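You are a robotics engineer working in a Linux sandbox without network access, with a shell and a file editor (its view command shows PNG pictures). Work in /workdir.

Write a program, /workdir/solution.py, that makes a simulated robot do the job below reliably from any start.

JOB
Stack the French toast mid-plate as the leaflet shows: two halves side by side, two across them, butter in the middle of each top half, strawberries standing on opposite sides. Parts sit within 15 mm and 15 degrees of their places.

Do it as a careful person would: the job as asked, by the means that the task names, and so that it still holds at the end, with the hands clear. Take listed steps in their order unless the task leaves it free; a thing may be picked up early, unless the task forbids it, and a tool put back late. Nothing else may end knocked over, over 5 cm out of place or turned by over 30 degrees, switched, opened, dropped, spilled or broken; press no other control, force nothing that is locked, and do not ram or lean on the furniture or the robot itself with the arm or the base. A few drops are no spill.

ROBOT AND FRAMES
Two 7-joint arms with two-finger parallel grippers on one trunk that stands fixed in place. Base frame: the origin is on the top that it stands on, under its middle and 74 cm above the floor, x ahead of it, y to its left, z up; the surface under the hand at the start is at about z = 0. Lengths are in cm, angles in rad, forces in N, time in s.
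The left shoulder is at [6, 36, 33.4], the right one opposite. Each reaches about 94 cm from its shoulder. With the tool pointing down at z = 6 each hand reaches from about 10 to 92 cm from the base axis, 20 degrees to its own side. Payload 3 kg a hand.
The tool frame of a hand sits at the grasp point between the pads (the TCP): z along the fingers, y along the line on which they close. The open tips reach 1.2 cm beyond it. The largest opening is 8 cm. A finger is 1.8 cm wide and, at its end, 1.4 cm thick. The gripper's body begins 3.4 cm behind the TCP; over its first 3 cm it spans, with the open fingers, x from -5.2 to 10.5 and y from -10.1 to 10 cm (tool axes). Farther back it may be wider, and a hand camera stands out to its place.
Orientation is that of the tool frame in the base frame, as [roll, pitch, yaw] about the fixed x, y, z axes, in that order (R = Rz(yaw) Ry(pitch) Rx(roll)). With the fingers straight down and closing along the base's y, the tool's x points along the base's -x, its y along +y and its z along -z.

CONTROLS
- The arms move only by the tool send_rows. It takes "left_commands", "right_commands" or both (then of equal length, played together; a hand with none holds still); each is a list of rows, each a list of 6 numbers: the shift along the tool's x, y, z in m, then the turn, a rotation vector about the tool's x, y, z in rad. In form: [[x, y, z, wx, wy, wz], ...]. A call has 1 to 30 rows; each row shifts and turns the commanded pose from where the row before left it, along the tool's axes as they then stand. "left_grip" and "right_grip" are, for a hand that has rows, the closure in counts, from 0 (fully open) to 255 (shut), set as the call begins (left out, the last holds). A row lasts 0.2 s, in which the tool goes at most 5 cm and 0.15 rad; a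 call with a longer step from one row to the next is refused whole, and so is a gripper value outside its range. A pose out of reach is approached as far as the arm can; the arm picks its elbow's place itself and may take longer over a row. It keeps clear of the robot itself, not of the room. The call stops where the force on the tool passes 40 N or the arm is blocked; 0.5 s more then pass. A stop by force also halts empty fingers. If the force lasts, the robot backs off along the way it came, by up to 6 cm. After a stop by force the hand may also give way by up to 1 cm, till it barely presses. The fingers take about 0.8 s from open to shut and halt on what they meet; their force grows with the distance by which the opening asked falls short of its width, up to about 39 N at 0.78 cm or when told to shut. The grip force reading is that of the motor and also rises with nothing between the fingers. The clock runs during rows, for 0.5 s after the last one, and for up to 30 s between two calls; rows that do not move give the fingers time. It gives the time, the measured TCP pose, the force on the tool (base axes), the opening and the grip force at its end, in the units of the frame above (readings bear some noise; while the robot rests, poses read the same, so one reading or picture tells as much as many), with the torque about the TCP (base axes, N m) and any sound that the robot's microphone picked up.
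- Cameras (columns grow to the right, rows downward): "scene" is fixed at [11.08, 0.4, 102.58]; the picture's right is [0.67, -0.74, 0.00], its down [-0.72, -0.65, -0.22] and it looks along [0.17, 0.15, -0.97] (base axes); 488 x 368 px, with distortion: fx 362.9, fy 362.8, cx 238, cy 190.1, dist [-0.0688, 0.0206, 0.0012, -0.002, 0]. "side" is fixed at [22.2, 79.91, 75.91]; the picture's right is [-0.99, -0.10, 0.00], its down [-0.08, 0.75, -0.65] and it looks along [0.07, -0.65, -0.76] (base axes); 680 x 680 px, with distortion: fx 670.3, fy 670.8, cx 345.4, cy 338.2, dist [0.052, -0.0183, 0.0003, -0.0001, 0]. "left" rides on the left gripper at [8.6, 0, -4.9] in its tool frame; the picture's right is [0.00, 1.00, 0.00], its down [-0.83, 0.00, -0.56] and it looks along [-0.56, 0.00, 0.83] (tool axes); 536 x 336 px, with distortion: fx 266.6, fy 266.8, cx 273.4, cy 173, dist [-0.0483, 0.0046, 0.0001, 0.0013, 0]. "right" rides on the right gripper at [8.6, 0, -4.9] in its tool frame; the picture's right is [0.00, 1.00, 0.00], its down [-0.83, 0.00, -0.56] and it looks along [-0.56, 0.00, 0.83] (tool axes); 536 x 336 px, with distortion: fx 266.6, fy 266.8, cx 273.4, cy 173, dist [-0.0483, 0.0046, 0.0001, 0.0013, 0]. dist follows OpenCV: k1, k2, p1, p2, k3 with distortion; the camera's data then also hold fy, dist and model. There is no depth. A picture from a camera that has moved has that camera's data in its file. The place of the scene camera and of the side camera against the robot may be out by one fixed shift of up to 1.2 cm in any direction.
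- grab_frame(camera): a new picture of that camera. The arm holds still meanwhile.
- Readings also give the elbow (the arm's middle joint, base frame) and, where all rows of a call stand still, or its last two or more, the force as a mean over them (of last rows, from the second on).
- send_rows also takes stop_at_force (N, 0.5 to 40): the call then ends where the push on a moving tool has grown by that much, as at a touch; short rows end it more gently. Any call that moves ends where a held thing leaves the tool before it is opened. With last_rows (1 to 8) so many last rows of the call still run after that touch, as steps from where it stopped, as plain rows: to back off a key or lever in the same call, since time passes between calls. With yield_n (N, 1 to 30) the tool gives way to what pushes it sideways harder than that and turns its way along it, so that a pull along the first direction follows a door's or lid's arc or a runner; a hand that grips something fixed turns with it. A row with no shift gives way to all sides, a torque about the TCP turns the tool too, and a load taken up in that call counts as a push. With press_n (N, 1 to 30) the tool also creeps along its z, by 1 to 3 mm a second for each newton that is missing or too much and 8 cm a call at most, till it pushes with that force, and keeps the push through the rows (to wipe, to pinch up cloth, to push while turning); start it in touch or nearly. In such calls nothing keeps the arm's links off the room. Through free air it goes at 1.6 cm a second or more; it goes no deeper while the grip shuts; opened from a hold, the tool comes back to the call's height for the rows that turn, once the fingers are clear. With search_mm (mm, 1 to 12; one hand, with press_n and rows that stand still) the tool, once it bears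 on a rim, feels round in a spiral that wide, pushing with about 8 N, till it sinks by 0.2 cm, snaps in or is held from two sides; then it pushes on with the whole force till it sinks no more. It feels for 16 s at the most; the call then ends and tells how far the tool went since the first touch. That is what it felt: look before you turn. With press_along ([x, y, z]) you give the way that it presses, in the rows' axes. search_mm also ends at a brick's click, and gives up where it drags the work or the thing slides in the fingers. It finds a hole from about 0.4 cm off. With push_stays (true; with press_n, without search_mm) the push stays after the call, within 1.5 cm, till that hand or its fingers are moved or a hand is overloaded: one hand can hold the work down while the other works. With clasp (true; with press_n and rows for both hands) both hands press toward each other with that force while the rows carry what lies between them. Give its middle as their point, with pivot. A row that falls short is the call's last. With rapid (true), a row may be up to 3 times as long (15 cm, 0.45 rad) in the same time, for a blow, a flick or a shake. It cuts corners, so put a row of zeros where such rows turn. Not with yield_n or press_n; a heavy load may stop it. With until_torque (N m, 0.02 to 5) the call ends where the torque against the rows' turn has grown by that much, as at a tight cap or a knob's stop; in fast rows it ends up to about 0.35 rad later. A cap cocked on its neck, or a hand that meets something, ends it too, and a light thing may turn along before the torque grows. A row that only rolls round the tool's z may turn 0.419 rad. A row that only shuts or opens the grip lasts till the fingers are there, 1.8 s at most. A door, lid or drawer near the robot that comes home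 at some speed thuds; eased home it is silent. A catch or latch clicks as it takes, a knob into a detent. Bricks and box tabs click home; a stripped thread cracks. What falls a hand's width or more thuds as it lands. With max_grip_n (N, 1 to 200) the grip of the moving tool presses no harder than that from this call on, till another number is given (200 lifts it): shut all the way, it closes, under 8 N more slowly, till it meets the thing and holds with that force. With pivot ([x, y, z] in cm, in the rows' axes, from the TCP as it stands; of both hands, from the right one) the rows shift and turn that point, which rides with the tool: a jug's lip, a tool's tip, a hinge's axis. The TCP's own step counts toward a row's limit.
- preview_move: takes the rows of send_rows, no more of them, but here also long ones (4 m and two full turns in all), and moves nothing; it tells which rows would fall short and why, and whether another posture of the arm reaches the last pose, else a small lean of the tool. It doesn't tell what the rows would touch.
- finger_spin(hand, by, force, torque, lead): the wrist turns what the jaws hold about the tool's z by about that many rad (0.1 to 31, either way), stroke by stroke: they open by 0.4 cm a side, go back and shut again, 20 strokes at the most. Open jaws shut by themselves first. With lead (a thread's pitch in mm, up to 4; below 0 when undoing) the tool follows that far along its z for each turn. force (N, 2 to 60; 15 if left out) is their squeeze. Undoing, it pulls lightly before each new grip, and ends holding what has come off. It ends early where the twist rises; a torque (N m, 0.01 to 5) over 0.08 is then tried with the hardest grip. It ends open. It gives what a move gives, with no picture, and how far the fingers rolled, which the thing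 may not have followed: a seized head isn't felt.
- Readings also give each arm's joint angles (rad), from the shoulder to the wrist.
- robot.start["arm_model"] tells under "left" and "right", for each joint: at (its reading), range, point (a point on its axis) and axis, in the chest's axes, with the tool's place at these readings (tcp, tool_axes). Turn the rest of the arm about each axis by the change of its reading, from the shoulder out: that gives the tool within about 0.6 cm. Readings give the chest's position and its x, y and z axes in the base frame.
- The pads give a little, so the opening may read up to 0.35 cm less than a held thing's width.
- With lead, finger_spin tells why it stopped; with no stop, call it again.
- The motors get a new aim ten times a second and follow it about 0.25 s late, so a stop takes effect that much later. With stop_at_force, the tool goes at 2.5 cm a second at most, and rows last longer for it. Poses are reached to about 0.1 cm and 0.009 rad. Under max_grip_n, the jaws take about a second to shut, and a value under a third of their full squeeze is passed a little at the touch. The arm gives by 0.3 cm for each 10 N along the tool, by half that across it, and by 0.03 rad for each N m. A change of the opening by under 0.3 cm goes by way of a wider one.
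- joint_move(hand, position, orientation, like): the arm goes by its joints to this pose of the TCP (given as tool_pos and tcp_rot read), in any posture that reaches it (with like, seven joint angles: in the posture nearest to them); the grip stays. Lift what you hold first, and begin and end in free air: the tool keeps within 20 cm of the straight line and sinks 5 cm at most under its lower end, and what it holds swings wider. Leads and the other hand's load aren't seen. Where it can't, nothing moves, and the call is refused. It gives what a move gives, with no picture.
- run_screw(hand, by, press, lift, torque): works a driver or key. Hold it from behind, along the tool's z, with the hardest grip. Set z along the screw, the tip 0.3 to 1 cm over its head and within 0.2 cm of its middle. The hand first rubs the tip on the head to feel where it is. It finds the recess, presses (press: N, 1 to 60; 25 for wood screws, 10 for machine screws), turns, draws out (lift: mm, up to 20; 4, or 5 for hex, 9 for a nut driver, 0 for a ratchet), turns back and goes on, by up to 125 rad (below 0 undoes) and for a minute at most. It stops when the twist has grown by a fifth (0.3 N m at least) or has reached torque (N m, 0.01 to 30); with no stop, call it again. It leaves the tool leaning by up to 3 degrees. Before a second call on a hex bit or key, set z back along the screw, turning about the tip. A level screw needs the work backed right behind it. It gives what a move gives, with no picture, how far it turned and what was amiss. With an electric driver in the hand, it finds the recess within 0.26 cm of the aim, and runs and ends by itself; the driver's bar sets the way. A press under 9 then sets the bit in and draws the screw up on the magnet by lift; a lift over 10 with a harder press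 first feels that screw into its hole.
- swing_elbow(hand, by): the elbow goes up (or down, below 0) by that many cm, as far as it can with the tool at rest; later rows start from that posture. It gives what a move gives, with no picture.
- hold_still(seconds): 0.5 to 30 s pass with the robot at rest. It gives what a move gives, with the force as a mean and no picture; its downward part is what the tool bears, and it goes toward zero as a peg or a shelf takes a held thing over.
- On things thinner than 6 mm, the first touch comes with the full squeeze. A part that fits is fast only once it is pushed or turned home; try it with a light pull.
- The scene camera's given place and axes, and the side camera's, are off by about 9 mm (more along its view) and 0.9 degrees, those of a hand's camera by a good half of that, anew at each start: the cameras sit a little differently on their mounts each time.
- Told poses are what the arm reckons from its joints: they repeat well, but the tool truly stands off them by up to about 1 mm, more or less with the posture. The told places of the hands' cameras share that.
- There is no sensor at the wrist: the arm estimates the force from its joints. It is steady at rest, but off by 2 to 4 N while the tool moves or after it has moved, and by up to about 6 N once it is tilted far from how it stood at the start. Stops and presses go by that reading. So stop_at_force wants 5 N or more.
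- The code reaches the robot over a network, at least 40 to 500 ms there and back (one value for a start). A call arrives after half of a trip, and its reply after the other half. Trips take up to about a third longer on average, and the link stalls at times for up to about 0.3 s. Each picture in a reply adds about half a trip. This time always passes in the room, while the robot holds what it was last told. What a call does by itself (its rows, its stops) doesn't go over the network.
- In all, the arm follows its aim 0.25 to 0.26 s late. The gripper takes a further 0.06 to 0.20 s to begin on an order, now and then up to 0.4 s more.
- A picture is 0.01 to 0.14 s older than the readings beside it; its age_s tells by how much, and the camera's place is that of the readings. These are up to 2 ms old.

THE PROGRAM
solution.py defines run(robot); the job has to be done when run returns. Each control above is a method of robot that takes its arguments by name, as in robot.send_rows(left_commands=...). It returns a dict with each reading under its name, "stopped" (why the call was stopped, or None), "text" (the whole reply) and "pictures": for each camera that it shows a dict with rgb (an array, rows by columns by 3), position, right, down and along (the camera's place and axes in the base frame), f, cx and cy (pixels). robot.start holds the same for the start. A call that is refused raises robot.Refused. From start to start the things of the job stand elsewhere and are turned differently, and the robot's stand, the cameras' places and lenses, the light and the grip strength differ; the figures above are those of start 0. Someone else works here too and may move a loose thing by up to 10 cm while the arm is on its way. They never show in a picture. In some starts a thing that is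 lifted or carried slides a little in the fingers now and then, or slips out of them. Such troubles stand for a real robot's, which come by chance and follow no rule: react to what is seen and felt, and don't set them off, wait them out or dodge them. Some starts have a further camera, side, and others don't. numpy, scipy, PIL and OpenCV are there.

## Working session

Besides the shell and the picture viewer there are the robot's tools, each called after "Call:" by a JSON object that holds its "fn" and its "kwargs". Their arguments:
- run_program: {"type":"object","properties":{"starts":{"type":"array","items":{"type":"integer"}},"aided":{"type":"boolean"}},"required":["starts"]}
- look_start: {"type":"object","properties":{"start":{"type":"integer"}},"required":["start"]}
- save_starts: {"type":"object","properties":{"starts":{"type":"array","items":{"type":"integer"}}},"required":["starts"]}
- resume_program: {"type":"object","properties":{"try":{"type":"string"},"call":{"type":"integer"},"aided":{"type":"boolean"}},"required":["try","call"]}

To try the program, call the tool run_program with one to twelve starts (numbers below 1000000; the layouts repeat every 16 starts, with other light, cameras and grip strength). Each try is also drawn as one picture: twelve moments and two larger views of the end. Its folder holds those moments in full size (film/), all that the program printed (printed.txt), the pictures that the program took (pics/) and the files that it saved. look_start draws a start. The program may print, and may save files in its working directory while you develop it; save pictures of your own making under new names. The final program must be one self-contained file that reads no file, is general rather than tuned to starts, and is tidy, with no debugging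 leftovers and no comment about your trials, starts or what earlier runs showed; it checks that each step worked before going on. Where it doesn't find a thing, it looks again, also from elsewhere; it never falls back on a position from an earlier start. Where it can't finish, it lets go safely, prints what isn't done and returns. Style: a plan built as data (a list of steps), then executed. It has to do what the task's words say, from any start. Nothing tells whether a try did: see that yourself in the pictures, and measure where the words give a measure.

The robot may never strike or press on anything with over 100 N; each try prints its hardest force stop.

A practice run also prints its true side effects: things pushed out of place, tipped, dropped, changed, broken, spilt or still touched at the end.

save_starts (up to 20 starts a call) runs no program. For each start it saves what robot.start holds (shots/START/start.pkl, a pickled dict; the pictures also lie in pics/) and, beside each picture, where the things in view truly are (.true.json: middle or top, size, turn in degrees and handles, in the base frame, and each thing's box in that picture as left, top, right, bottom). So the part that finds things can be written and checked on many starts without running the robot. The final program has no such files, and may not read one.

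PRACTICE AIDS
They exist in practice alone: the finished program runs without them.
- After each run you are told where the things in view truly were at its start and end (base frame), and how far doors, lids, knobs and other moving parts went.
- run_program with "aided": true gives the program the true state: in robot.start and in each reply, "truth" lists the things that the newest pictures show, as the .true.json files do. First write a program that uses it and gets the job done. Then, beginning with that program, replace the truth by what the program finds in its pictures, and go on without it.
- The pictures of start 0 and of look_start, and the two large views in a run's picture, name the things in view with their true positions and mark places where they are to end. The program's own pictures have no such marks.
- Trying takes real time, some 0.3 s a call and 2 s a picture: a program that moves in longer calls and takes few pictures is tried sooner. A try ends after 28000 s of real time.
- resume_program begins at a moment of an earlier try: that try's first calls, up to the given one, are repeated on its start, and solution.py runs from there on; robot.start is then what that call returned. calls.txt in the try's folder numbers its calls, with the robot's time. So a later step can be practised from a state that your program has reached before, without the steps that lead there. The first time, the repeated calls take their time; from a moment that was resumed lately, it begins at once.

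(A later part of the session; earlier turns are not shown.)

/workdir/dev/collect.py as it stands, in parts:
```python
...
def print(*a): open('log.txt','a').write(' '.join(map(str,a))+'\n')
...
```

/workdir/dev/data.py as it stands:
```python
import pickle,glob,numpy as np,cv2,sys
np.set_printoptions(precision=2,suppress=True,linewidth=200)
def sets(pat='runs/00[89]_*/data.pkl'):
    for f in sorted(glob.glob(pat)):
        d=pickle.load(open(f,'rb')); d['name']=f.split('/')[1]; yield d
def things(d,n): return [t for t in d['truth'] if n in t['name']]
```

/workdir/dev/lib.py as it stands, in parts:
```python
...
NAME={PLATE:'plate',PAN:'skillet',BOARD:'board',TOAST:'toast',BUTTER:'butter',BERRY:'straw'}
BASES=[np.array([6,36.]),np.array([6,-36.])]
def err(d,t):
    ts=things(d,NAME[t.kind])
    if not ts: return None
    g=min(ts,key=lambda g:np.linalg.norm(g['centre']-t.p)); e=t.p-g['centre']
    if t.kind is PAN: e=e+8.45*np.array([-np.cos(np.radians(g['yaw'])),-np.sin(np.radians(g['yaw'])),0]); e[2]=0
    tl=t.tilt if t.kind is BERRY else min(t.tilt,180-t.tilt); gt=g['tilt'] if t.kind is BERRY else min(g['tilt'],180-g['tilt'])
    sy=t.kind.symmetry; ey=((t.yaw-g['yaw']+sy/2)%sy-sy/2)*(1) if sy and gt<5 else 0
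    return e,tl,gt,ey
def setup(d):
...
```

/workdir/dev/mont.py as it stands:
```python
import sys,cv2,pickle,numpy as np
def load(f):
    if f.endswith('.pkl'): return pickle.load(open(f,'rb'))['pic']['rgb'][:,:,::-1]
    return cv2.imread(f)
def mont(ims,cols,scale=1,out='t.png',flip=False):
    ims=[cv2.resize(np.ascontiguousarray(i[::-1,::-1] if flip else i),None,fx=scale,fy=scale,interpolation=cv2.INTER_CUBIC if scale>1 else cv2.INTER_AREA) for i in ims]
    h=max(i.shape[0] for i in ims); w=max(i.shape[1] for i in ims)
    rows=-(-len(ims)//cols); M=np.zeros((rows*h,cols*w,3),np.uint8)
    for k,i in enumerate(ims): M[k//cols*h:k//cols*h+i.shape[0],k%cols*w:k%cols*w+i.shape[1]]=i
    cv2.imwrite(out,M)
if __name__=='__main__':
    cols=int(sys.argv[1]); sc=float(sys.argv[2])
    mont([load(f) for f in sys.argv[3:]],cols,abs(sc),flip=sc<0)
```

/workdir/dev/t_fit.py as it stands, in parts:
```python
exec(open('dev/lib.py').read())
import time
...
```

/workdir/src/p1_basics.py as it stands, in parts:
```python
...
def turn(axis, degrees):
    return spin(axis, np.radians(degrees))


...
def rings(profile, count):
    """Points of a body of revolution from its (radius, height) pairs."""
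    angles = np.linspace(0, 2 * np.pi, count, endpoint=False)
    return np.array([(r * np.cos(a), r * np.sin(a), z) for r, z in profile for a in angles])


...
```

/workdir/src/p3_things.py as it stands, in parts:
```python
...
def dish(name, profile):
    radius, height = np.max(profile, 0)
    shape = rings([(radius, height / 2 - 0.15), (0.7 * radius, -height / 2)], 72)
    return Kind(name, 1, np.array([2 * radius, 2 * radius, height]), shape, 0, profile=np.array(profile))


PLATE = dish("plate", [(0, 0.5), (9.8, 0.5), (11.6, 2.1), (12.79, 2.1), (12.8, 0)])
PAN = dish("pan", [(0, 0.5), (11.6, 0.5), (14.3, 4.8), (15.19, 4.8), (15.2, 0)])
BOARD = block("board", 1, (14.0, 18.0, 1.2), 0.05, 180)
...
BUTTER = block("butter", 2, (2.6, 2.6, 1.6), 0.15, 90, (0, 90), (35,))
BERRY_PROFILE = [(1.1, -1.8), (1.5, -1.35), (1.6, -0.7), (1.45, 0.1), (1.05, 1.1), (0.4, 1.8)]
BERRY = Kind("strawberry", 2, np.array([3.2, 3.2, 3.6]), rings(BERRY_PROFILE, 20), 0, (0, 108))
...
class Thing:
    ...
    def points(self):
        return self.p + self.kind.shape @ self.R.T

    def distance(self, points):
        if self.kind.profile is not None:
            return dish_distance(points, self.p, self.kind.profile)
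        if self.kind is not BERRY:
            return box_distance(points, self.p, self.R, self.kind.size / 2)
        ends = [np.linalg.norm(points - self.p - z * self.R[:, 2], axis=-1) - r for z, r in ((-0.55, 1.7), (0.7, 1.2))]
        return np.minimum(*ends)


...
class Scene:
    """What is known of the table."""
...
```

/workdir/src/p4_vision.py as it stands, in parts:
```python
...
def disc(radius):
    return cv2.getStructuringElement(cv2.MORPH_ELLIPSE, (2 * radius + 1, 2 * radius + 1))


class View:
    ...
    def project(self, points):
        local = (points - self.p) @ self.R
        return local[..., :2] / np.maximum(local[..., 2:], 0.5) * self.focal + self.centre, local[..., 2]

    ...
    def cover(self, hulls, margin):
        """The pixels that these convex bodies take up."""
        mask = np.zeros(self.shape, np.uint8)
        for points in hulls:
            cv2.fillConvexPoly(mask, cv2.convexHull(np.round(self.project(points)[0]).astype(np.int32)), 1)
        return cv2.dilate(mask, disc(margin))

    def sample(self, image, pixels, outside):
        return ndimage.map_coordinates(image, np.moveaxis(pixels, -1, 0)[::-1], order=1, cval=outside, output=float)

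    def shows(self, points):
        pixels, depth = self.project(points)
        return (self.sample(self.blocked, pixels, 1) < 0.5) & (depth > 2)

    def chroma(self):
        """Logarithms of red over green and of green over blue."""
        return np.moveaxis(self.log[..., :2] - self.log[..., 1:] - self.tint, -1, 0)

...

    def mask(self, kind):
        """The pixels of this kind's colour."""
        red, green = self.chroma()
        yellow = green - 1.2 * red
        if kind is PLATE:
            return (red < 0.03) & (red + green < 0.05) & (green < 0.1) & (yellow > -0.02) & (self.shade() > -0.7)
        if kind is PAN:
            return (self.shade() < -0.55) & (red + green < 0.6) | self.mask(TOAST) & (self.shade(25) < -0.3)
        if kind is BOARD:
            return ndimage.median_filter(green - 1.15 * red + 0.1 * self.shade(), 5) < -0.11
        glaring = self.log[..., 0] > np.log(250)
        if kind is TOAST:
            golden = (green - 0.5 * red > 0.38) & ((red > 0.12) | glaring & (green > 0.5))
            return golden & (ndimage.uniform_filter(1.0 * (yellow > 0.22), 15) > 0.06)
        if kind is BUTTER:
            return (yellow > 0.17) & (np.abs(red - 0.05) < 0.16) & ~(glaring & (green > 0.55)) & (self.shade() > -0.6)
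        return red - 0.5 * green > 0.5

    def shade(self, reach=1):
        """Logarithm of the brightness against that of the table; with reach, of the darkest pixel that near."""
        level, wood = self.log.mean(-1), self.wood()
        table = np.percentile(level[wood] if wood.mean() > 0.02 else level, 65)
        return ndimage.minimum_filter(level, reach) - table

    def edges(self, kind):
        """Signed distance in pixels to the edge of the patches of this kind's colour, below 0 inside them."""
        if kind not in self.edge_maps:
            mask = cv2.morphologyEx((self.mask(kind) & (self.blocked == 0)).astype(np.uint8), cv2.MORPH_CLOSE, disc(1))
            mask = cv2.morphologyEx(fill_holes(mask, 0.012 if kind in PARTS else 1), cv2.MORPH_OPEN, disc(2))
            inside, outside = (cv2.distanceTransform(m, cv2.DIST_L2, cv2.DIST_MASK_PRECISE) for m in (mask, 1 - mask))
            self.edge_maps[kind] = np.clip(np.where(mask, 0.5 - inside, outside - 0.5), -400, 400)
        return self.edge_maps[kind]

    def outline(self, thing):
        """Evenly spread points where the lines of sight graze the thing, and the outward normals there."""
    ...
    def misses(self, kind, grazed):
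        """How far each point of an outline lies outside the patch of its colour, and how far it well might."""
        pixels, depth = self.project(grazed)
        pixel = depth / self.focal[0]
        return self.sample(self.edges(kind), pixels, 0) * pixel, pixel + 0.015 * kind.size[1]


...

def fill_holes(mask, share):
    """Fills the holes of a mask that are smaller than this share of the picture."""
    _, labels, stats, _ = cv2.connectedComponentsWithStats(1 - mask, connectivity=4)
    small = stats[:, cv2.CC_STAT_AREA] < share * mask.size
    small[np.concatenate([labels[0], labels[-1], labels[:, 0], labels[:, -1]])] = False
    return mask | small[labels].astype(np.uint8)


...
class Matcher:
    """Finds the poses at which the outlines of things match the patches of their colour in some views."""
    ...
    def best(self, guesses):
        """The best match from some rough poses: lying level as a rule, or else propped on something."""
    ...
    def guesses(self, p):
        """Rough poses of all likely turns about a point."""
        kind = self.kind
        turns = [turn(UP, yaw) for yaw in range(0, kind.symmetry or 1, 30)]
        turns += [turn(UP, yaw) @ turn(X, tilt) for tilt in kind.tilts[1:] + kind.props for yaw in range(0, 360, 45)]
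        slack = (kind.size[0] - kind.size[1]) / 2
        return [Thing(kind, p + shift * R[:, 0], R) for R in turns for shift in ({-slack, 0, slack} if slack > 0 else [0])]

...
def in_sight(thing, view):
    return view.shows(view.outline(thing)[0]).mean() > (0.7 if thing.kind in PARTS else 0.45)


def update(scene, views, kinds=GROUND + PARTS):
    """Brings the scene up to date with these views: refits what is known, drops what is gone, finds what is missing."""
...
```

```bash
cd /workdir; cat >> dev/lib.py <<'E'
def crop(w,t,im,size=260,span=None):
    u,z=w.project(t.p); h=(span or t.kind.size[0]*.85)*w.focal[0]/z; s=size/(2*h)
    return cv2.warpAffine(im,np.array([[-s,0,size/2+s*u[0]],[0,-s,size/2+s*u[1]]]),(size,size),flags=cv2.INTER_NEAREST)
def true(d,kind):
    return [(Thing(kind,np.array(g['centre'],float),turn(UP,g['yaw'])),g) for g in things(d,NAME[kind])]
def zoom(w,t,fits,size=260,span=None):
    u,z=w.project(t.p); h=(span or t.kind.size[0]*.85)*w.focal[0]/z; s=size/(2*h); M=np.array([[-s,0,size/2+s*u[0]],[0,-s,size/2+s*u[1]]])
    im=cv2.warpAffine(np.ascontiguousarray(w.rgb[:,:,::-1]),M,(size,size),flags=cv2.INTER_CUBIC)
    e=cv2.warpAffine(w.edges(t.kind).astype(np.float32),M,(size,size)); im[np.abs(e)<.7/s]=(255,255,0)
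    for f,c in zip(fits,((0,0,255),(0,255,0),(255,0,255),(255,255,255))):
        for q in w.project(w.outline(f)[0])[0]: cv2.circle(im,tuple(np.round(M@[*q,1]).astype(int)),1,c,-1)
    return im
E
cat > dev/t_bias.py <<'E'
exec(open('dev/lib.py').read())
ims={TOAST:[],BUTTER:[]}
for n,d in enumerate(sets()):
    sc,cams,V,P=setup(d); o=[]
    for kind in (TOAST,BUTTER):
        m={'s':[],'c':[]}
        for t,g in true(d,kind):
            if g['tilt']>3: continue
            for w in V:
                if in_sight(t,w) and w.tag!='cal':
                    gz,_=w.outline(t); ms=w.sample(w.edges(kind),w.project(gz)[0],0)[w.shows(gz)]
                    m['s' if w.tag=='survey' else 'c']+=list(ms)
                    if len(ims[kind])<=n and w.tag[1]==g['centre']: ims[kind].append(zoom(w,t,[t],240,t.kind.size[0]*(.65 if kind is TOAST else 1)))
        o+=[np.percentile(x,[20,50,80]).round(1) for x in m.values() if x]
    print(d['name'][9:],*o)
mont(ims[TOAST]+ims[BUTTER],8)
E
python3 dev/t_bias.py
```

```text
1 [-0.9  0.7  2. ] [-1.8  1.2  3.3] [-0.9  0.1  1.3] [-1.4  0.7  3.3]
13 [-1.4  0.8  2.9] [-0.8  2.2  5.7] [-1.  -0.2  0.7] [-1.6 -0.7  0.5]
3 [-1.8 -0.4  1.1] [-2.2  0.6  3.4] [-0.8 -0.1  1.4] [-1.3  1.4  4. ]
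4 [-1.   0.7  1.8] [-1.1  1.5  3.9] [-1.1 -0.2  1.4] [-2.   0.6  3.4]
6 [-2.  -0.6  0.8] [-1.7  0.1  1.8] [-1.1 -0.5  1.8] [-1.3 -0.2  2.4]
9 [-1.5  0.1  1. ] [-1.   0.6  2.1] [-1.3 -0.5  0.6] [-2.2 -1.  -0.2]
16 [-1.9  0.1  2.3] [-1.6  1.8  5. ] [-1.1 -0.5  1.1] [-2.4 -0.4  2.4]
18 [-2.5 -0.   1.6] [-2.9  0.6  3.8] [-1.1 -0.2  1.6] [-1.3 -0.4  2. ]
21 [-2.2 -0.2  1.4] [-2.5  0.5  3. ] [-1.  -0.3  1.2] [-2.2 -0.1  2.2]
23 [-1.7 -0.2  1. ] [-1.9 -0.2  1.5] [-0.8  0.2  1.2] [-2.3  0.5  6.8]
24 [-1.2  0.4  2.7] [-0.7  1.5  5. ] [-0.9  0.5  1.8] [-0.8  0.5  2. ]
26 [-2.4 -0.9  2. ] [-1.5  0.7  3.2] [-0.8 -0.2  1.2] [-1.5 -0.2  1.2]
27 [-1.2  0.4  1.9] [-1.   0.6  2.6] [-0.6  0.3  1.3] [-0.7  0.1  1.4]
28 [-1.4  1.1  3. ] [-1.2  2.6  5.5] [-0.7  0.   0.7] [-1.3 -0.3  0.7]
30 [-1.9  0.5  2.3] [-1.9  2.   5.1] [-0.8  0.3  1.8] [-1.3  1.1  2.9]
31 [-1.7 -0.   1.2] [-1.1  0.7  2.5] [-0.9 -0.1  1.2] [-0.7  1.3  4.9]
```

View /workdir/t.png

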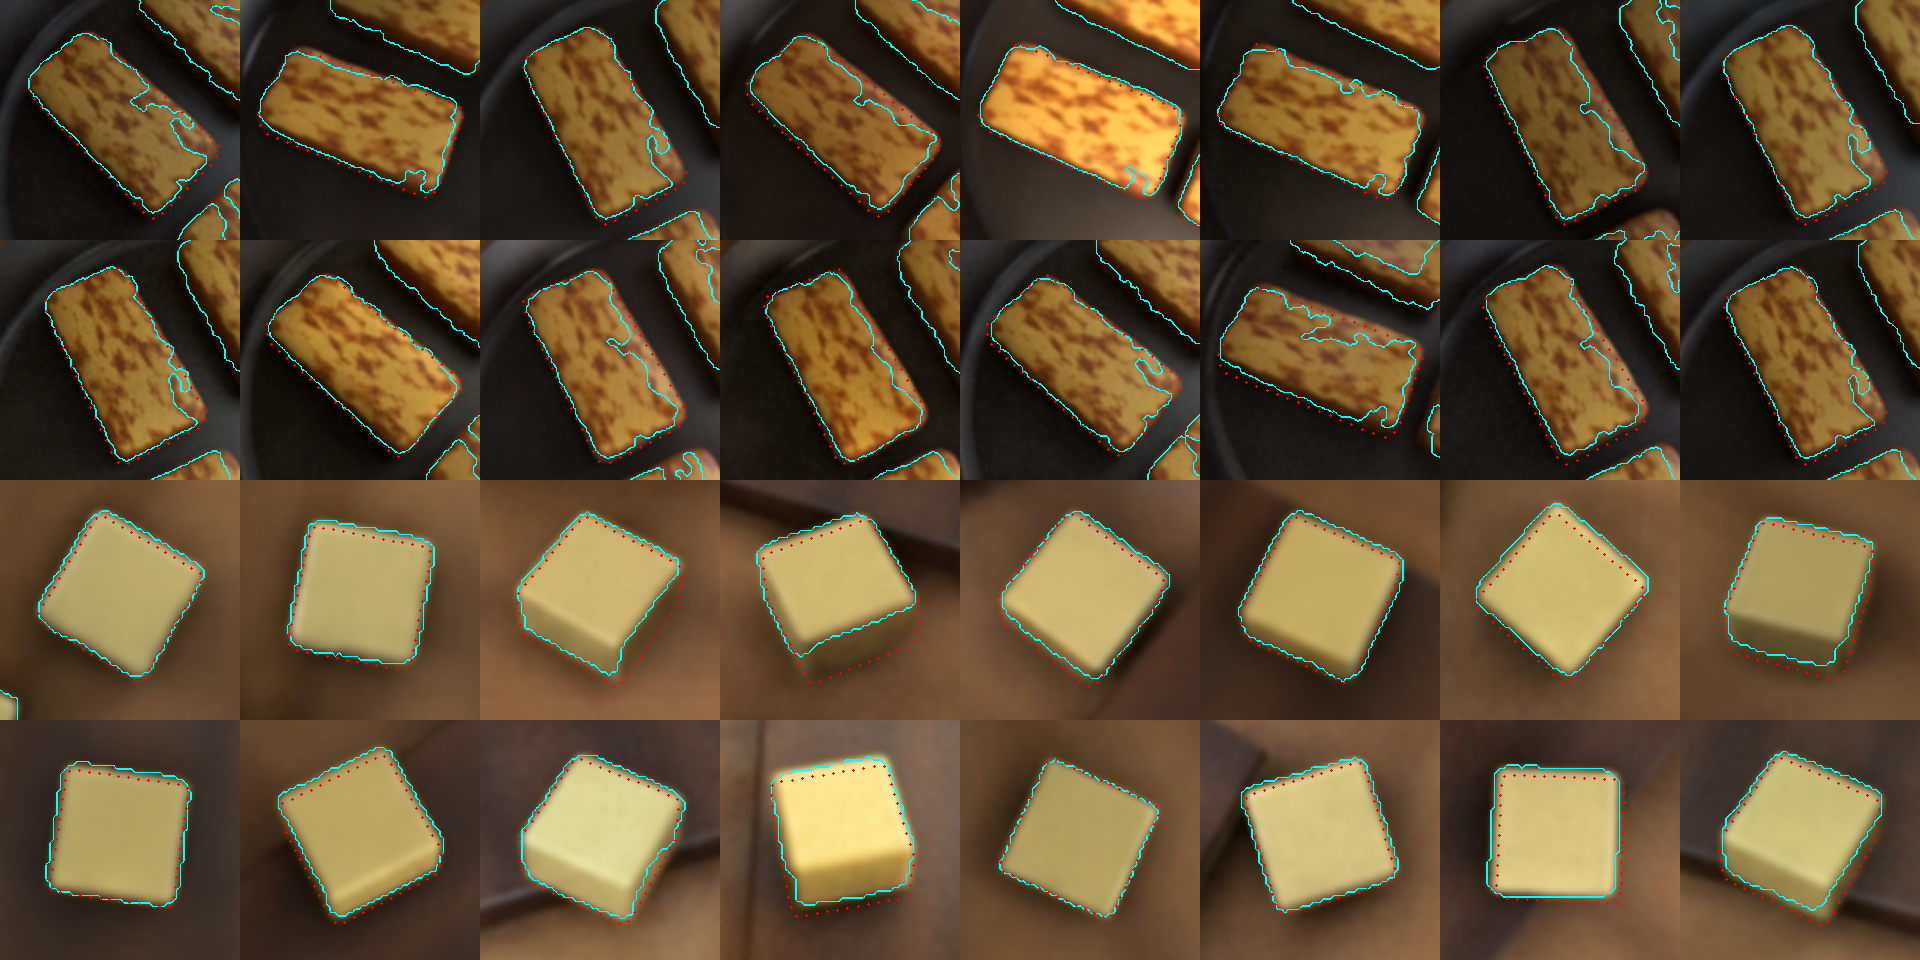

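```bash
cd /workdir; cat > dev/t_col2.py <<'E'
exec(open('dev/lib.py').read())
im=np.zeros((900,1800,3),np.uint8); rng=np.random.default_rng(0); pts=[]
for n,d in enumerate(sets()):
    sc,cams,V,P=setup(d)
    for row,kind in enumerate((TOAST,BUTTER)):
        T=true(d,kind)
        for w in V:
            red,green=w.chroma(); sh=w.shade(); allc=w.cover([t.points() for k in PARTS for t,g in true(d,k)],3)|w.blocked
            for t,g in T:
                if g['tilt']>3 or not in_sight(t,w) or w.tag in('cal','survey'): continue
                c=w.cover([t.points()],0); ins=(cv2.erode(c,disc(2))>0)&(w.blocked==0); ring=(cv2.dilate(c,disc(12))>0)&(allc==0)
                top=w.cover([t.points()[t.points()[:,2]>t.p[2]]],1)>0
                for m,col,k in ((ins&top,(0,255,255),40),(ins&~top,(0,0,255),25),(ring,(255,160,0),50)):
                    ii=np.flatnonzero(m)
                    for i in rng.choice(ii,min(len(ii)//4,k)) if len(ii) else []: pts.append((row,red.flat[i],green.flat[i],sh.flat[i],col))
for j in rng.permutation(len(pts)):
    row,a,b,s,col=pts[j]; y0=row*450
    for x,y in ((150+a*450,y0+380-b*250),(750+(a+b)*220,y0+150-s*150),(1450+(b-1.2*a)*400,y0+150-s*150)): im[int(y)%900,int(x)%1800]=col
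for y0 in (0,450):
    for t in np.arange(-.2,1.7,.2):
        f=lambda x,y: cv2.putText(im,f'{t:.1f}',(int(x),int(y)),0,.4,(255,255,255))
        if t<.9: f(140+t*450,y0+445); f(1440+t*400,y0+445)
        if t<1.5: f(0,y0+384-t*250)
        f(740+t*220,y0+445)
    for t in np.arange(-1.5,1,.5): cv2.putText(im,f'{t:.1f}',(640,int(y0+154-t*150)),0,.4,(255,255,255))
cv2.imwrite('t.png',im)
E
python3 dev/t_col2.py
```

```text
(no output)
```

View /workdir/t.png

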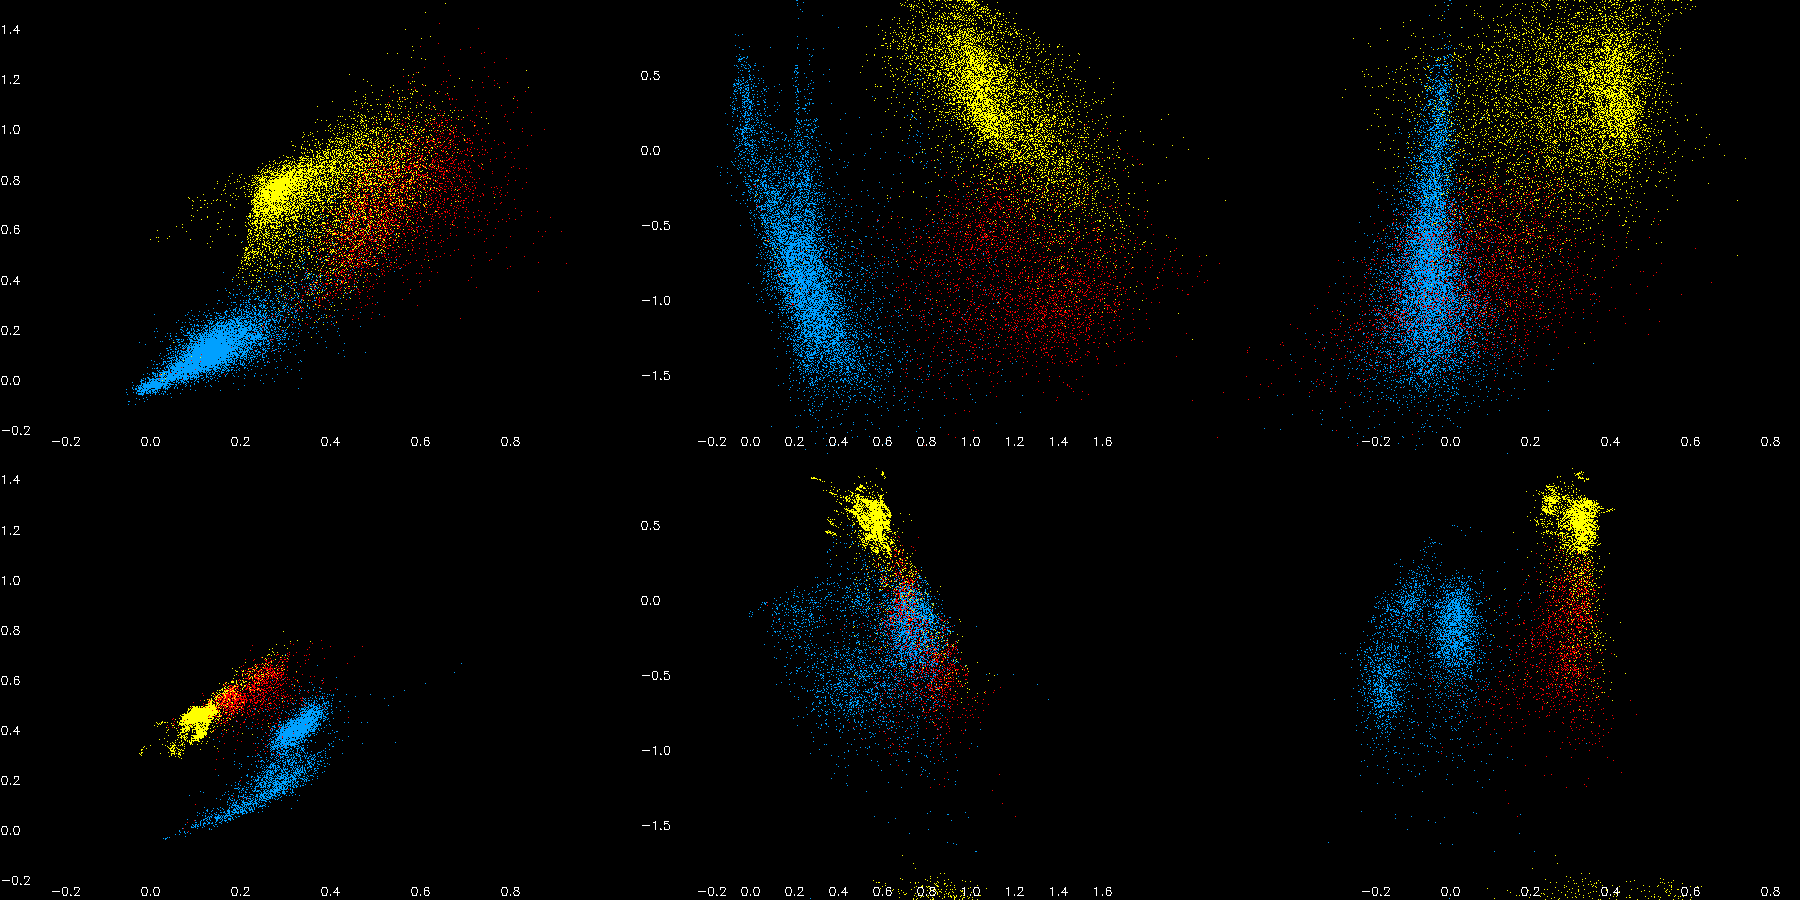

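```bash
cd /workdir; python3 - <<'E'
s=open('src/p4_vision.py').read()
a=s.index("    def mask(self, kind):"); b=s.index("    def edges(")
s=s[:a]+'''    def mask(self, kind):
        """The pixels of this kind's colour."""
        red, green = self.chroma()
        warm, yellow, shade = red + green, green - 1.2 * red, self.shade()
        if kind is PLATE:
            return (red < 0.03) & (warm < 0.05) & (green < 0.1) & (yellow > -0.02) & (shade > -0.7)
        if kind is PAN:
            return (shade < -0.55) & (warm < 0.6) | (yellow > 0.2) & (ndimage.minimum_filter(shade, 25) < -0.5)
        if kind is BOARD:
            return ndimage.median_filter(green - 1.15 * red + 0.1 * shade, 5) < -0.11
        berry = red - 0.5 * green > 0.5
        if kind is BERRY:
            return berry
        pale = (np.abs(red - 0.05) < 0.15) & (green < 0.58 + 0.3 * np.minimum(red - 0.1, 0))
        unblurred = shade > ndimage.maximum_filter(shade, 3) - 0.3
        if kind is BUTTER:
            return widened(pale & (yellow > 0.17) & (shade > -0.4), (yellow > 0.16) & (red > -0.1), 0.35) & unblurred
        golden = (yellow > 0.2) & (green > 0.5) & ~pale
        sure = (golden | (warm > 1.1) & ~berry) & (ndimage.uniform_filter(1.0 * golden, 15) > 0.06)
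        return widened(sure, (warm + 0.2 * shade > 0.52) & ~berry, 0.5) & unblurred

    def shade(self):
        """Logarithm of the brightness against that of the table."""
        level, wood = self.log.mean(-1), self.wood()
        return level - np.percentile(level[wood] if wood.mean() > 0.02 else level, 65)

'''+s[b:]
s=s.replace('''def fill_holes(''','''def widened(sure, maybe, share):
    """The sure pixels, and those patches of the others of which at least this share is sure."""
    count, labels = cv2.connectedComponents((sure | maybe).astype(np.uint8), connectivity=4)
    shares = np.bincount(labels[sure], minlength=count) / np.maximum(np.bincount(labels.ravel(), minlength=count), 1)
    return sure | (shares > share)[labels]


def fill_holes(''')
s=s.replace("cv2.MORPH_CLOSE, disc(1))","cv2.MORPH_CLOSE, disc(1))")
open('src/p4_vision.py','w').write(s)
E
python3 dev/t_bias.py
```

```text
1 [-0.5  0.3  1.8] [-1.9 -0.5  1. ] [-1.2 -0.2  0.6] [-2.1 -0.5  1.7]
13 [-0.7  0.2  1.9] [-1.4 -0.7  0.7] [-1.5 -0.7  0.1] [-1.3 -0.2  0.9]
3 [-0.5  0.1  1.4] [-1.6 -0.4  1.3] [-0.5 -0.1  0.8] [-1.4 -0.2  1.2]
4 [-0.5  0.2  1.3] [-1.4 -0.5  0.5] [-0.6  0.4  1.7] [-1.6  0.   1.7]
6 [-1.  -0.1  0.8] [-2.1 -0.9  0. ] [-0.9  0.2  1.5] [-0.8  0.5  1.6]
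9 [-0.7  0.2  0.9] [-1.4 -0.7  0.2] [-0.6  0.3  1.2] [-0.9  0.3  1. ]
16 [-0.6  0.2  1.1] [-1.8 -0.2  0.9] [-1.1 -0.2  1.9] [-2.2  0.1  2. ]
18 [-0.9  0.1  1.3] [-2.4 -0.6  1.4] [-1.2 -0.2  0.6] [-1.5 -0.3  0.7]
21 [-0.5  0.3  1.3] [-1.9 -0.6  1.1] [-0.4  0.2  0.9] [-1.3  0.   1.5]
23 [-0.5  0.5  2. ] [-1.2 -0.6  0.5] [-0.8  0.1  1. ] [-2.1  0.5  2.2]
24 [-0.4  0.3  1.4] [-0.9 -0.3  0.6] [-0.7  0.3  1.7] [-0.7  0.2  1.1]
26 [-0.3  0.7  1.6] [-0.9  0.2  0.9] [-0.7 -0.1  0.7] [-1.4  0.   1.1]
27 [-0.6  0.7  2.2] [-1.4 -0.4  0.7] [-0.5  0.3  1.1] [-0.6  0.2  1. ]
28 [-0.9 -0.2  1.2] [-2.3 -0.5  1.2] [-0.5  0.   1. ] [-1.  -0.1  0.8]
30 [-0.5  0.1  1.5] [-2.1  0.   1.4] [-0.5  0.4  1.4] [-1.1  0.5  1.7]
31 [-0.4  0.3  1.9] [-1.  -0.1  0.7] [-0.7  0.3  1.3] [-0.6  0.5  1.4]
```

View /workdir/t.png

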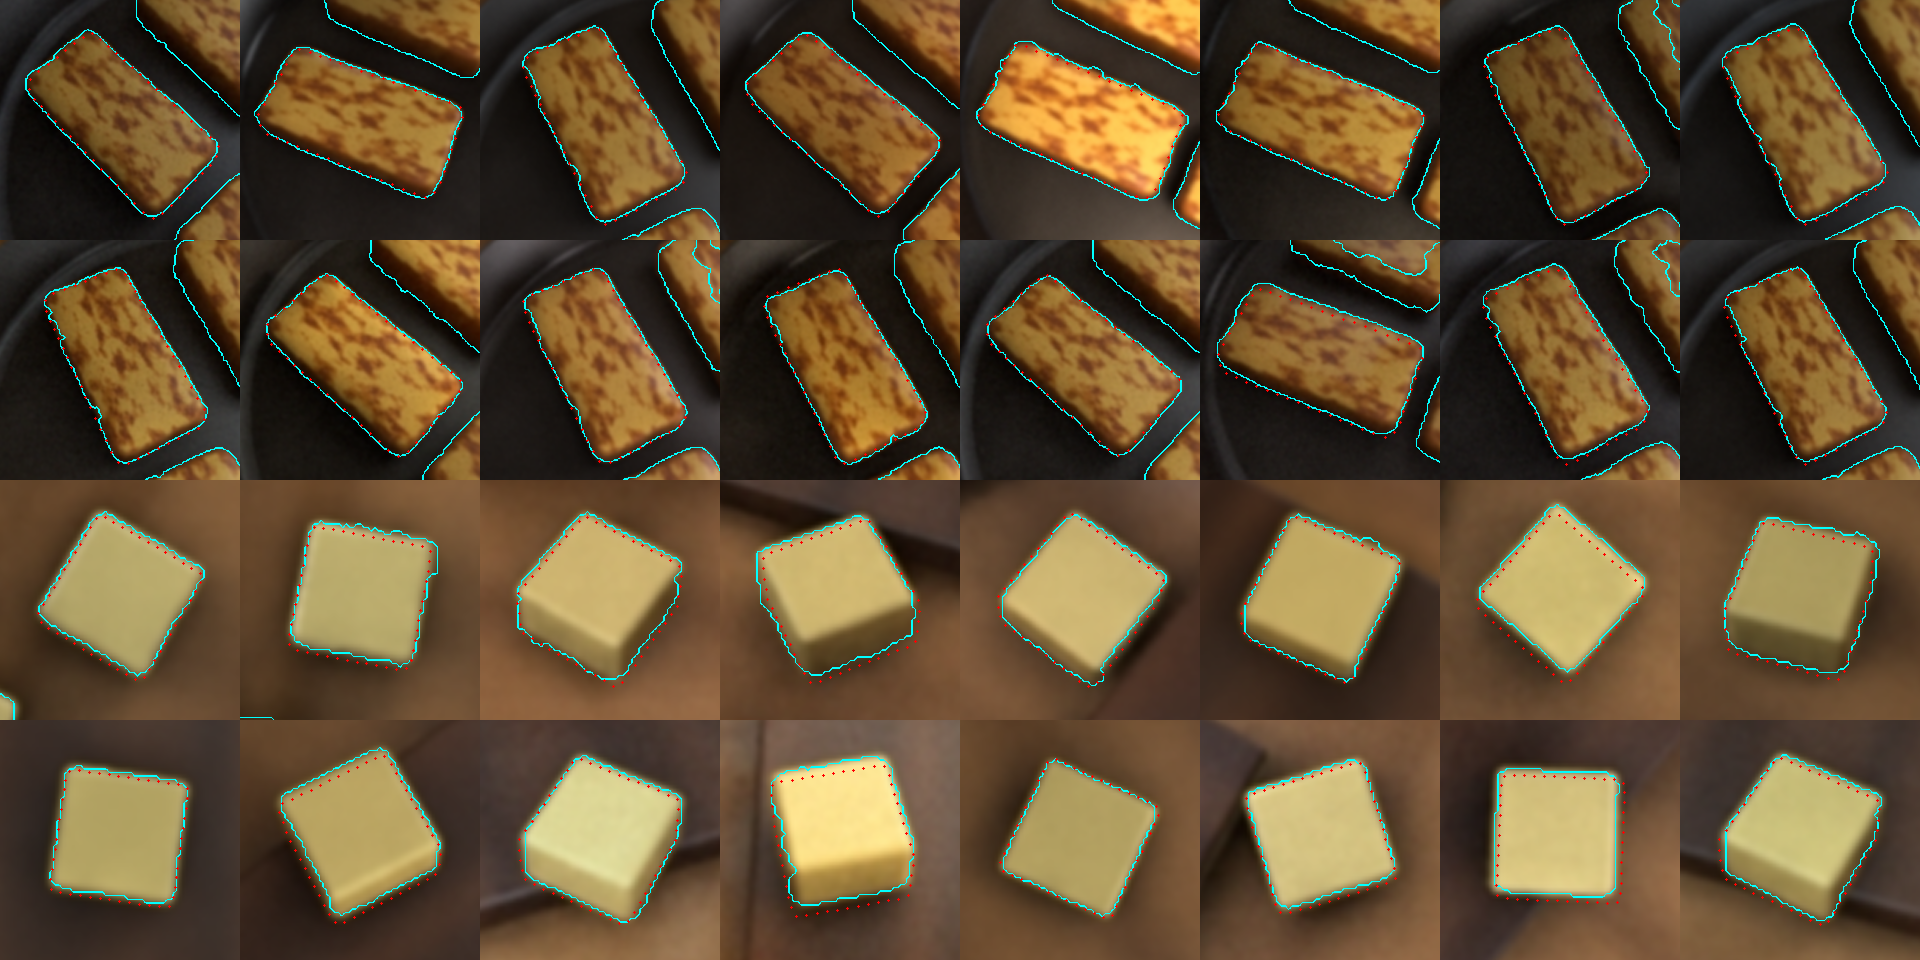

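```bash
cd /workdir; cat > dev/t_rim.py <<'E'
exec(open('dev/lib.py').read())
D=list(sets())
for zr in (1.95,2.1,2.2):
    PLATE.shape[:72,2]=zr-1.05; E={k:[] for k in PARTS}
    for d in D:
        sc,cams,V,P=setup(d)
        for kind in PARTS:
            for t,g in true(d,kind):
                if g['tilt']>3: continue
                for w in V:
                    if w.tag[1]==g['centre']:
                        gz,n=w.outline(t); m,_=w.misses(kind,gz); ok=w.shows(gz)&(np.abs(m)<.4)
                        A=np.c_[(n@w.R)[:,:2],np.ones(len(n))][ok]; E[kind].append(np.linalg.lstsq(A,-m[ok],rcond=None)[0])
    print(zr,*[(k.name,np.mean(E[k],0).round(3),np.std(E[k],0).round(3)) for k in PARTS],sep='\n   ')
E
python3 dev/t_rim.py
```

```text
1.95
   ('toast half', array([0.01, 0.06, 0.03]), array([0.06, 0.08, 0.03]))
   ('butter', array([ 0.01,  0.1 , -0.01]), array([0.06, 0.06, 0.02]))
   ('strawberry', array([-0.  ,  0.05, -0.03]), array([0.06, 0.06, 0.03]))
2.1
   ('toast half', array([0.02, 0.14, 0.05]), array([0.06, 0.08, 0.03]))
   ('butter', array([-0.  ,  0.17, -0.  ]), array([0.06, 0.05, 0.02]))
   ('strawberry', array([-0.01,  0.11, -0.02]), array([0.06, 0.06, 0.03]))
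2.2
   ('toast half', array([0.02, 0.19, 0.06]), array([0.06, 0.08, 0.03]))
   ('butter', array([-0.  ,  0.22, -0.  ]), array([0.06, 0.05, 0.02]))
   ('strawberry', array([-0.01,  0.15, -0.02]), array([0.06, 0.06, 0.03]))
```

```bash
cd /workdir; sed -i 's/(radius, height \/ 2 - 0.15)/(radius, height \/ 2 - 0.3)/' src/p3_things.py; cat > dev/t_berry.py <<'E'
exec(open('dev/lib.py').read())
obs=[]; pan=[]; ims=[]
for d in sets():
    sc,cams,V,P=setup(d)
    for t,g in true(d,BERRY):
        vs=[w for w in V if w.tag!='survey' and in_sight(t,w) and w.project(t.p)[1]<32]
        if not vs: continue
        m=Matcher(vs,sc,BERRY); f=m.best(m.guesses(t.p)); obs.append((f,vs))
        if g['tilt']>3:
            print(d['name'],g['tilt'],g['yaw'],round(f.tilt),np.degrees(np.arctan2(f.R[1,2],f.R[0,2])).round(),f.p-t.p,round(f.doubt,2)); ims+=[zoom(w,f,[f],240) for w in vs[:2]]
    g=things(d,'skillet')[0]; c=g['centre']-8.45*np.array([np.cos(np.radians(g['yaw'])),np.sin(np.radians(g['yaw'])),0])*-1
    pan.append((c,[w for w in V if w.hand=='left']))
zs=np.array([-1.8,-1.5,-1.1,-.6,0,.6,1.1,1.5,1.8])
def res(r):
    BERRY.__dict__['shape']=rings(list(zip(r,zs)),20); o=[]
    for f,vs in obs:
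        for w in vs:
            gz,n=w.outline(f); o.append(w.misses(BERRY,gz)[0]*w.shows(gz))
    return np.concatenate(o)
r=np.interp(zs,*np.array(BERRY_PROFILE).T[::-1])+.03
for it in range(3):
    r=optimize.least_squares(res,r,loss='cauchy',f_scale=.08,diff_step=.02,max_nfev=8).x; print(r,np.median(np.abs(res(r))))
    for i,(f,vs) in enumerate(obs): obs[i]=(Matcher(vs,Scene(BASES,[]),BERRY).fit(f,RESTING*np.diag([1,1,0,1,1,1]),(2,1,1,1)),vs)
def pres(x):
    PAN.__dict__['shape']=rings([(x[0],x[1]),(x[2],0)],72); o=[]
    for c,vs in pan:
        t=Thing(PAN,c*[1,1,0],np.eye(3))
        for w in vs:
            gz,n=w.outline(t); o.append(w.misses(PAN,gz)[0]*w.shows(gz))
    return np.concatenate(o)
print(optimize.least_squares(pres,[15.2,4.5,11],loss='cauchy',f_scale=.15,diff_step=.01,max_nfev=15).x)
mont(ims,8)
E
python3 dev/t_berry.py
```

```text
008_start13 108 42.0 108 -79.0 [-0.02  0.03  0.07] 0.13
008_start3 108 -147.0 108 -88.0 [-0.03  0.06  0.04] 0.19
008_start4 108 87.0 108 178.0 [ 0.11 -0.03  0.07] 0.2
009_start16 108 117.0 108 -90.0 [-0.01  0.02  0.13] 0.25
009_start24 108 8.0 108 115.0 [ 0.06 -0.01  0.05] 0.16
009_start28 108 180.0 108 105.0 [ 0.09 -0.15  0.15] 0.24
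[1.05 1.39 1.56 1.57 1.48 1.26 1.06 0.69 0.44] 0.0489435151455206
[1.05 1.39 1.56 1.57 1.48 1.26 1.06 0.69 0.44] 0.04884774209918448
[1.05 1.39 1.56 1.57 1.48 1.26 1.06 0.69 0.44] 0.04852111427051707
[15.19  3.91 11.33]
```

View /workdir/t.png

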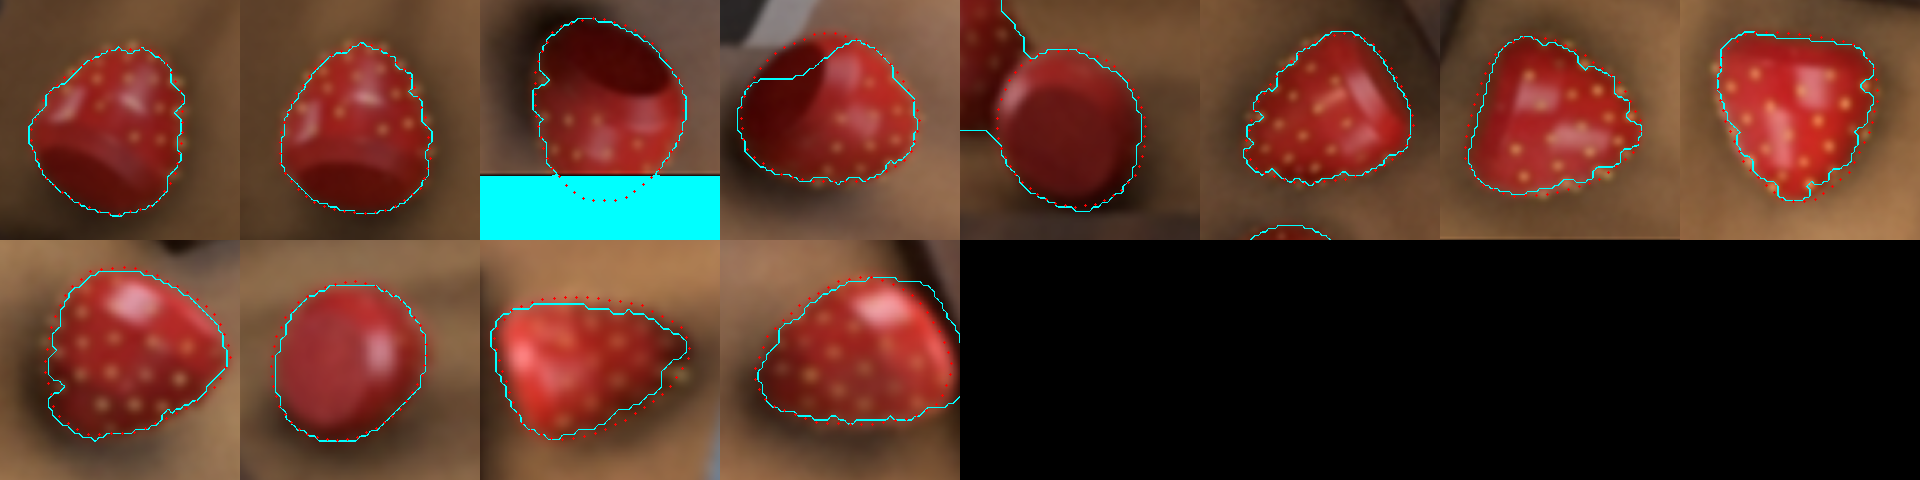

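```bash
cd /workdir; python3 - <<'E'
s=open('src/p3_things.py').read()
s=s.replace("[(1.1, -1.8), (1.5, -1.35), (1.6, -0.7), (1.45, 0.1), (1.05, 1.1), (0.4, 1.8)]","[(1.1, -1.8), (1.42, -1.5), (1.58, -1.1), (1.59, -0.6), (1.48, 0), (1.05, 1.05), (0.7, 1.5), (0.35, 1.8)]")
s=s.replace("(14.3, 4.8), (15.19, 4.8)","(14.0, 4.3), (15.19, 4.3)")
s=s.replace("((-0.55, 1.7), (0.7, 1.2))","((-0.65, 1.65), (0.6, 1.25))")
open('src/p3_things.py','w').write(s)
s=open('src/p4_vision.py').read()
s=s.replace("red - 0.5 * green > 0.5\n","red - 0.5 * green > 0.46\n")
open('src/p4_vision.py','w').write(s)
E
cat > dev/t_fit.py <<'E'
exec(open('dev/lib.py').read())
import time
def show(d,t):
    r=err(d,t)
    return f'{t.kind.name[:2]}{np.linalg.norm(r[0]):.1f}/{t.doubt:.2f}'+(f'[{r[1]:.0f}:{r[2]:.0f}]' if abs(r[1]-r[2])>6 else '')+(f'y{r[3]:.0f}' if abs(r[3])>4 else '') if r else ''
for d in sets():
    t0=time.time(); sc,cams,V,P=setup(d); t1=time.time()
    update(sc,[w for w in V if w.tag=='survey']); t2=time.time()
    print(d['name'][9:],f'{t2-t1:.1f}s',len(sc.things),*[show(d,t) for t in sc.things[1:]])
    tags=[]; o=[]
    for w in V:
        if w.tag not in tags+['survey','cal']: tags.append(w.tag)
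    for tag in tags:
        update(sc,[w for w in V if w.tag==tag]); t=min(sc.things,key=lambda t:np.linalg.norm(t.p-tag[1])); o.append(show(d,t))
    print('    close',f'{time.time()-t2:.1f}s',len(sc.things),*o,'| all',*[show(d,t) for t in sc.things if err(d,t) and (np.linalg.norm(err(d,t)[0])>.35 or '[' in show(d,t))])
E
python3 dev/t_fit.py
```

```text
1 7.4s 11 pa0.2/0.14 bo0.1/0.24 to0.1/0.27 to0.0/0.23 to0.1/0.29 to0.1/0.29 bu0.1/0.20 bu0.1/0.19 st0.1/0.12 st0.1/0.23
    close 4.3s 10 to0.0/0.14 to0.2/0.16 bu0.3/0.16 st0.1/0.17 st0.1/0.19 | all to0.1/0.34[9:0]
13 6.7s 11 pa0.1/0.29 bo0.2/0.15 to0.1/0.24 to0.0/0.21 to0.1/0.23 to0.1/0.46 bu0.2/0.16 bu0.2/0.28 st0.2/0.21 st0.2/0.15
    close 5.4s 9 to0.1/0.16 to0.2/0.18 bu0.0/0.10 st0.1/0.14 st0.1/0.14 | all bu0.4/0.19
3 6.9s 11 pa0.1/0.25 bo0.0/0.18 to0.0/0.26 to0.1/0.20 to0.0/0.21 to0.6/0.29[17:0] bu0.2/0.27 bu0.1/0.17 st0.2/0.12 st0.1/0.15
    close 4.4s 11 to0.1/0.12 to0.0/0.17 bu0.0/0.15 bu0.1/0.13 st1.4/0.19[24:0] st0.1/0.12 | all bu0.7/0.21
4 6.8s 11 pa0.1/0.19 bo0.1/0.20 to0.1/0.16 to0.1/0.18 to0.1/0.24 to0.0/0.29 bu0.1/0.24y6 bu0.2/0.33 st0.3/0.16 st0.1/0.18
    close 4.8s 10 to0.0/0.11 to0.1/0.16 bu0.1/0.20 bu0.0/0.28 st0.1/0.12 | all to0.1/0.18[8:0] bu1.0/0.35[14:0] st0.8/0.18
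6 4.2s 11 pa0.2/0.24 bo0.1/0.23 to0.2/0.19 to0.2/0.23 to0.3/0.22 to0.2/0.24 bu0.2/0.25 bu0.1/0.12 st0.2/0.15 st0.2/0.24
    close 3.7s 10 to0.2/0.17 to0.3/0.22 bu0.1/0.11 bu0.1/0.14 st0.1/0.15 st0.1/0.19 | all to0.4/0.25 bu0.2/0.16[20:0]
9 4.3s 11 pa0.2/0.23 bo0.2/0.26 to0.1/0.24 to0.2/0.25 to0.1/0.26 to0.2/0.18 bu0.1/0.19 bu0.2/0.20[83:90] st0.1/0.26 st0.1/0.15
    close 2.2s 10 to0.1/0.14 to0.1/0.21 bu0.1/0.09 st0.1/0.15 | all to0.2/0.23[6:0]
16 3.7s 11 pa0.2/0.23 bo0.0/0.18 to0.0/0.22 to0.1/0.28 to0.1/0.19 to0.1/0.19 bu0.2/0.22 bu0.2/0.29 st0.1/0.22 st0.1/0.13
    close 2.2s 11 to0.1/0.13 to0.1/0.14 bu0.1/0.12 bu0.1/0.18 st0.1/0.17 | all
18 3.1s 11 pa0.1/0.22 bo0.2/0.18 to0.7/0.26[13:0] to0.7/0.28[9:0] to0.1/0.21 to0.2/0.19 bu0.1/0.16 bu0.1/0.24 st0.1/0.16 st0.1/0.21
    close 2.1s 11 to0.1/0.15 to0.1/0.20 bu0.1/0.13 bu0.0/0.10 st0.1/0.17 | all
21 4.1s 11 pa0.2/0.27 bo0.1/0.13 to0.1/0.26 to0.1/0.23 to0.1/0.23 to0.1/0.33 bu0.5/0.23[60:0] bu0.1/0.21 st0.1/0.18 st0.1/0.19
    close 3.1s 10 to0.2/0.17 to0.2/0.19 bu0.1/0.18[54:0] bu0.1/0.17 st0.6/0.21 st0.1/0.14 | all st0.4/0.29
23 4.3s 11 pa0.1/0.20 bo0.2/0.21 to0.1/0.28 to0.1/0.26 to0.2/0.26 to0.9/0.28[31:0] bu0.2/0.20 bu0.1/0.20 st0.1/0.17 st0.2/0.12
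    close 3.0s 10 to0.1/0.14 to0.1/0.16 bu0.1/0.22 bu0.2/0.22 st0.2/0.25 | all to0.1/0.23[8:0] to0.2/0.34[9:0]
24 7.1s 11 pa0.2/0.22 bo0.1/0.21 to0.0/0.26 to0.1/0.22 to0.1/0.22 to0.0/0.32 bu0.2/0.29 bu0.1/0.39 st0.2/0.21 st0.1/0.21
    close 1.6s 11 to0.1/0.13 to0.1/0.14 bu0.1/0.12 st0.0/0.15 st0.1/0.11 | all
26 3.7s 11 pa0.2/0.25 bo0.1/0.23 to0.2/0.20 to0.2/0.20 to0.3/0.23 to0.6/0.30[35:0] bu0.1/0.14 bu0.2/0.18 st0.1/0.22 st0.1/0.25
    close 2.5s 11 to0.4/0.18 to0.2/0.16 bu0.2/0.15 bu0.1/0.09 st0.0/0.15 | all st0.9/0.21[6:0]
27 5.2s 11 pa0.2/0.15 bo0.2/0.23 to0.3/0.21 to1.0/0.29[33:0] to0.2/0.33 to0.8/0.33[12:0] bu0.1/0.21 bu0.1/0.23 st0.1/0.13 st0.1/0.14
    close 2.8s 10 to0.2/0.15 to0.1/0.17 bu0.1/0.12 bu0.1/0.14 st0.1/0.15 | all to0.1/0.24[7:0] to0.2/0.34[10:0]
28 4.7s 11 pa0.1/0.22 bo0.0/0.12 to0.1/0.29 to0.1/0.20 to0.1/0.25 to0.1/0.29 bu0.1/0.24 bu0.1/0.25y4 st0.6/0.23[108:0] st0.2/0.11
    close 3.3s 9 to0.1/0.16 to0.3/0.22 bu0.0/0.09 st0.1/0.12 st0.1/0.16 | all
30 4.6s 11 pa0.1/0.21 bo0.1/0.19 to0.0/0.17 to0.1/0.20 to0.1/0.29 to0.7/0.30[33:0] bu0.1/0.26 bu0.1/0.23 st0.1/0.20 st0.1/0.14
    close 2.7s 11 to0.1/0.15 to0.1/0.15 bu0.1/0.13 bu0.1/0.12 st0.1/0.15 st0.1/0.17 | all
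31 6.9s 11 pa0.1/0.27 bo0.2/0.24 to0.1/0.20 to0.1/0.23 to0.7/0.33[12:0] to0.0/0.33 bu0.0/0.20 bu0.1/0.21 st0.2/0.11 st0.1/0.17
    close 2.9s 11 to0.1/0.13 to0.1/0.15 bu0.1/0.13 bu0.1/0.13[23:37] st0.1/0.19 | all
```

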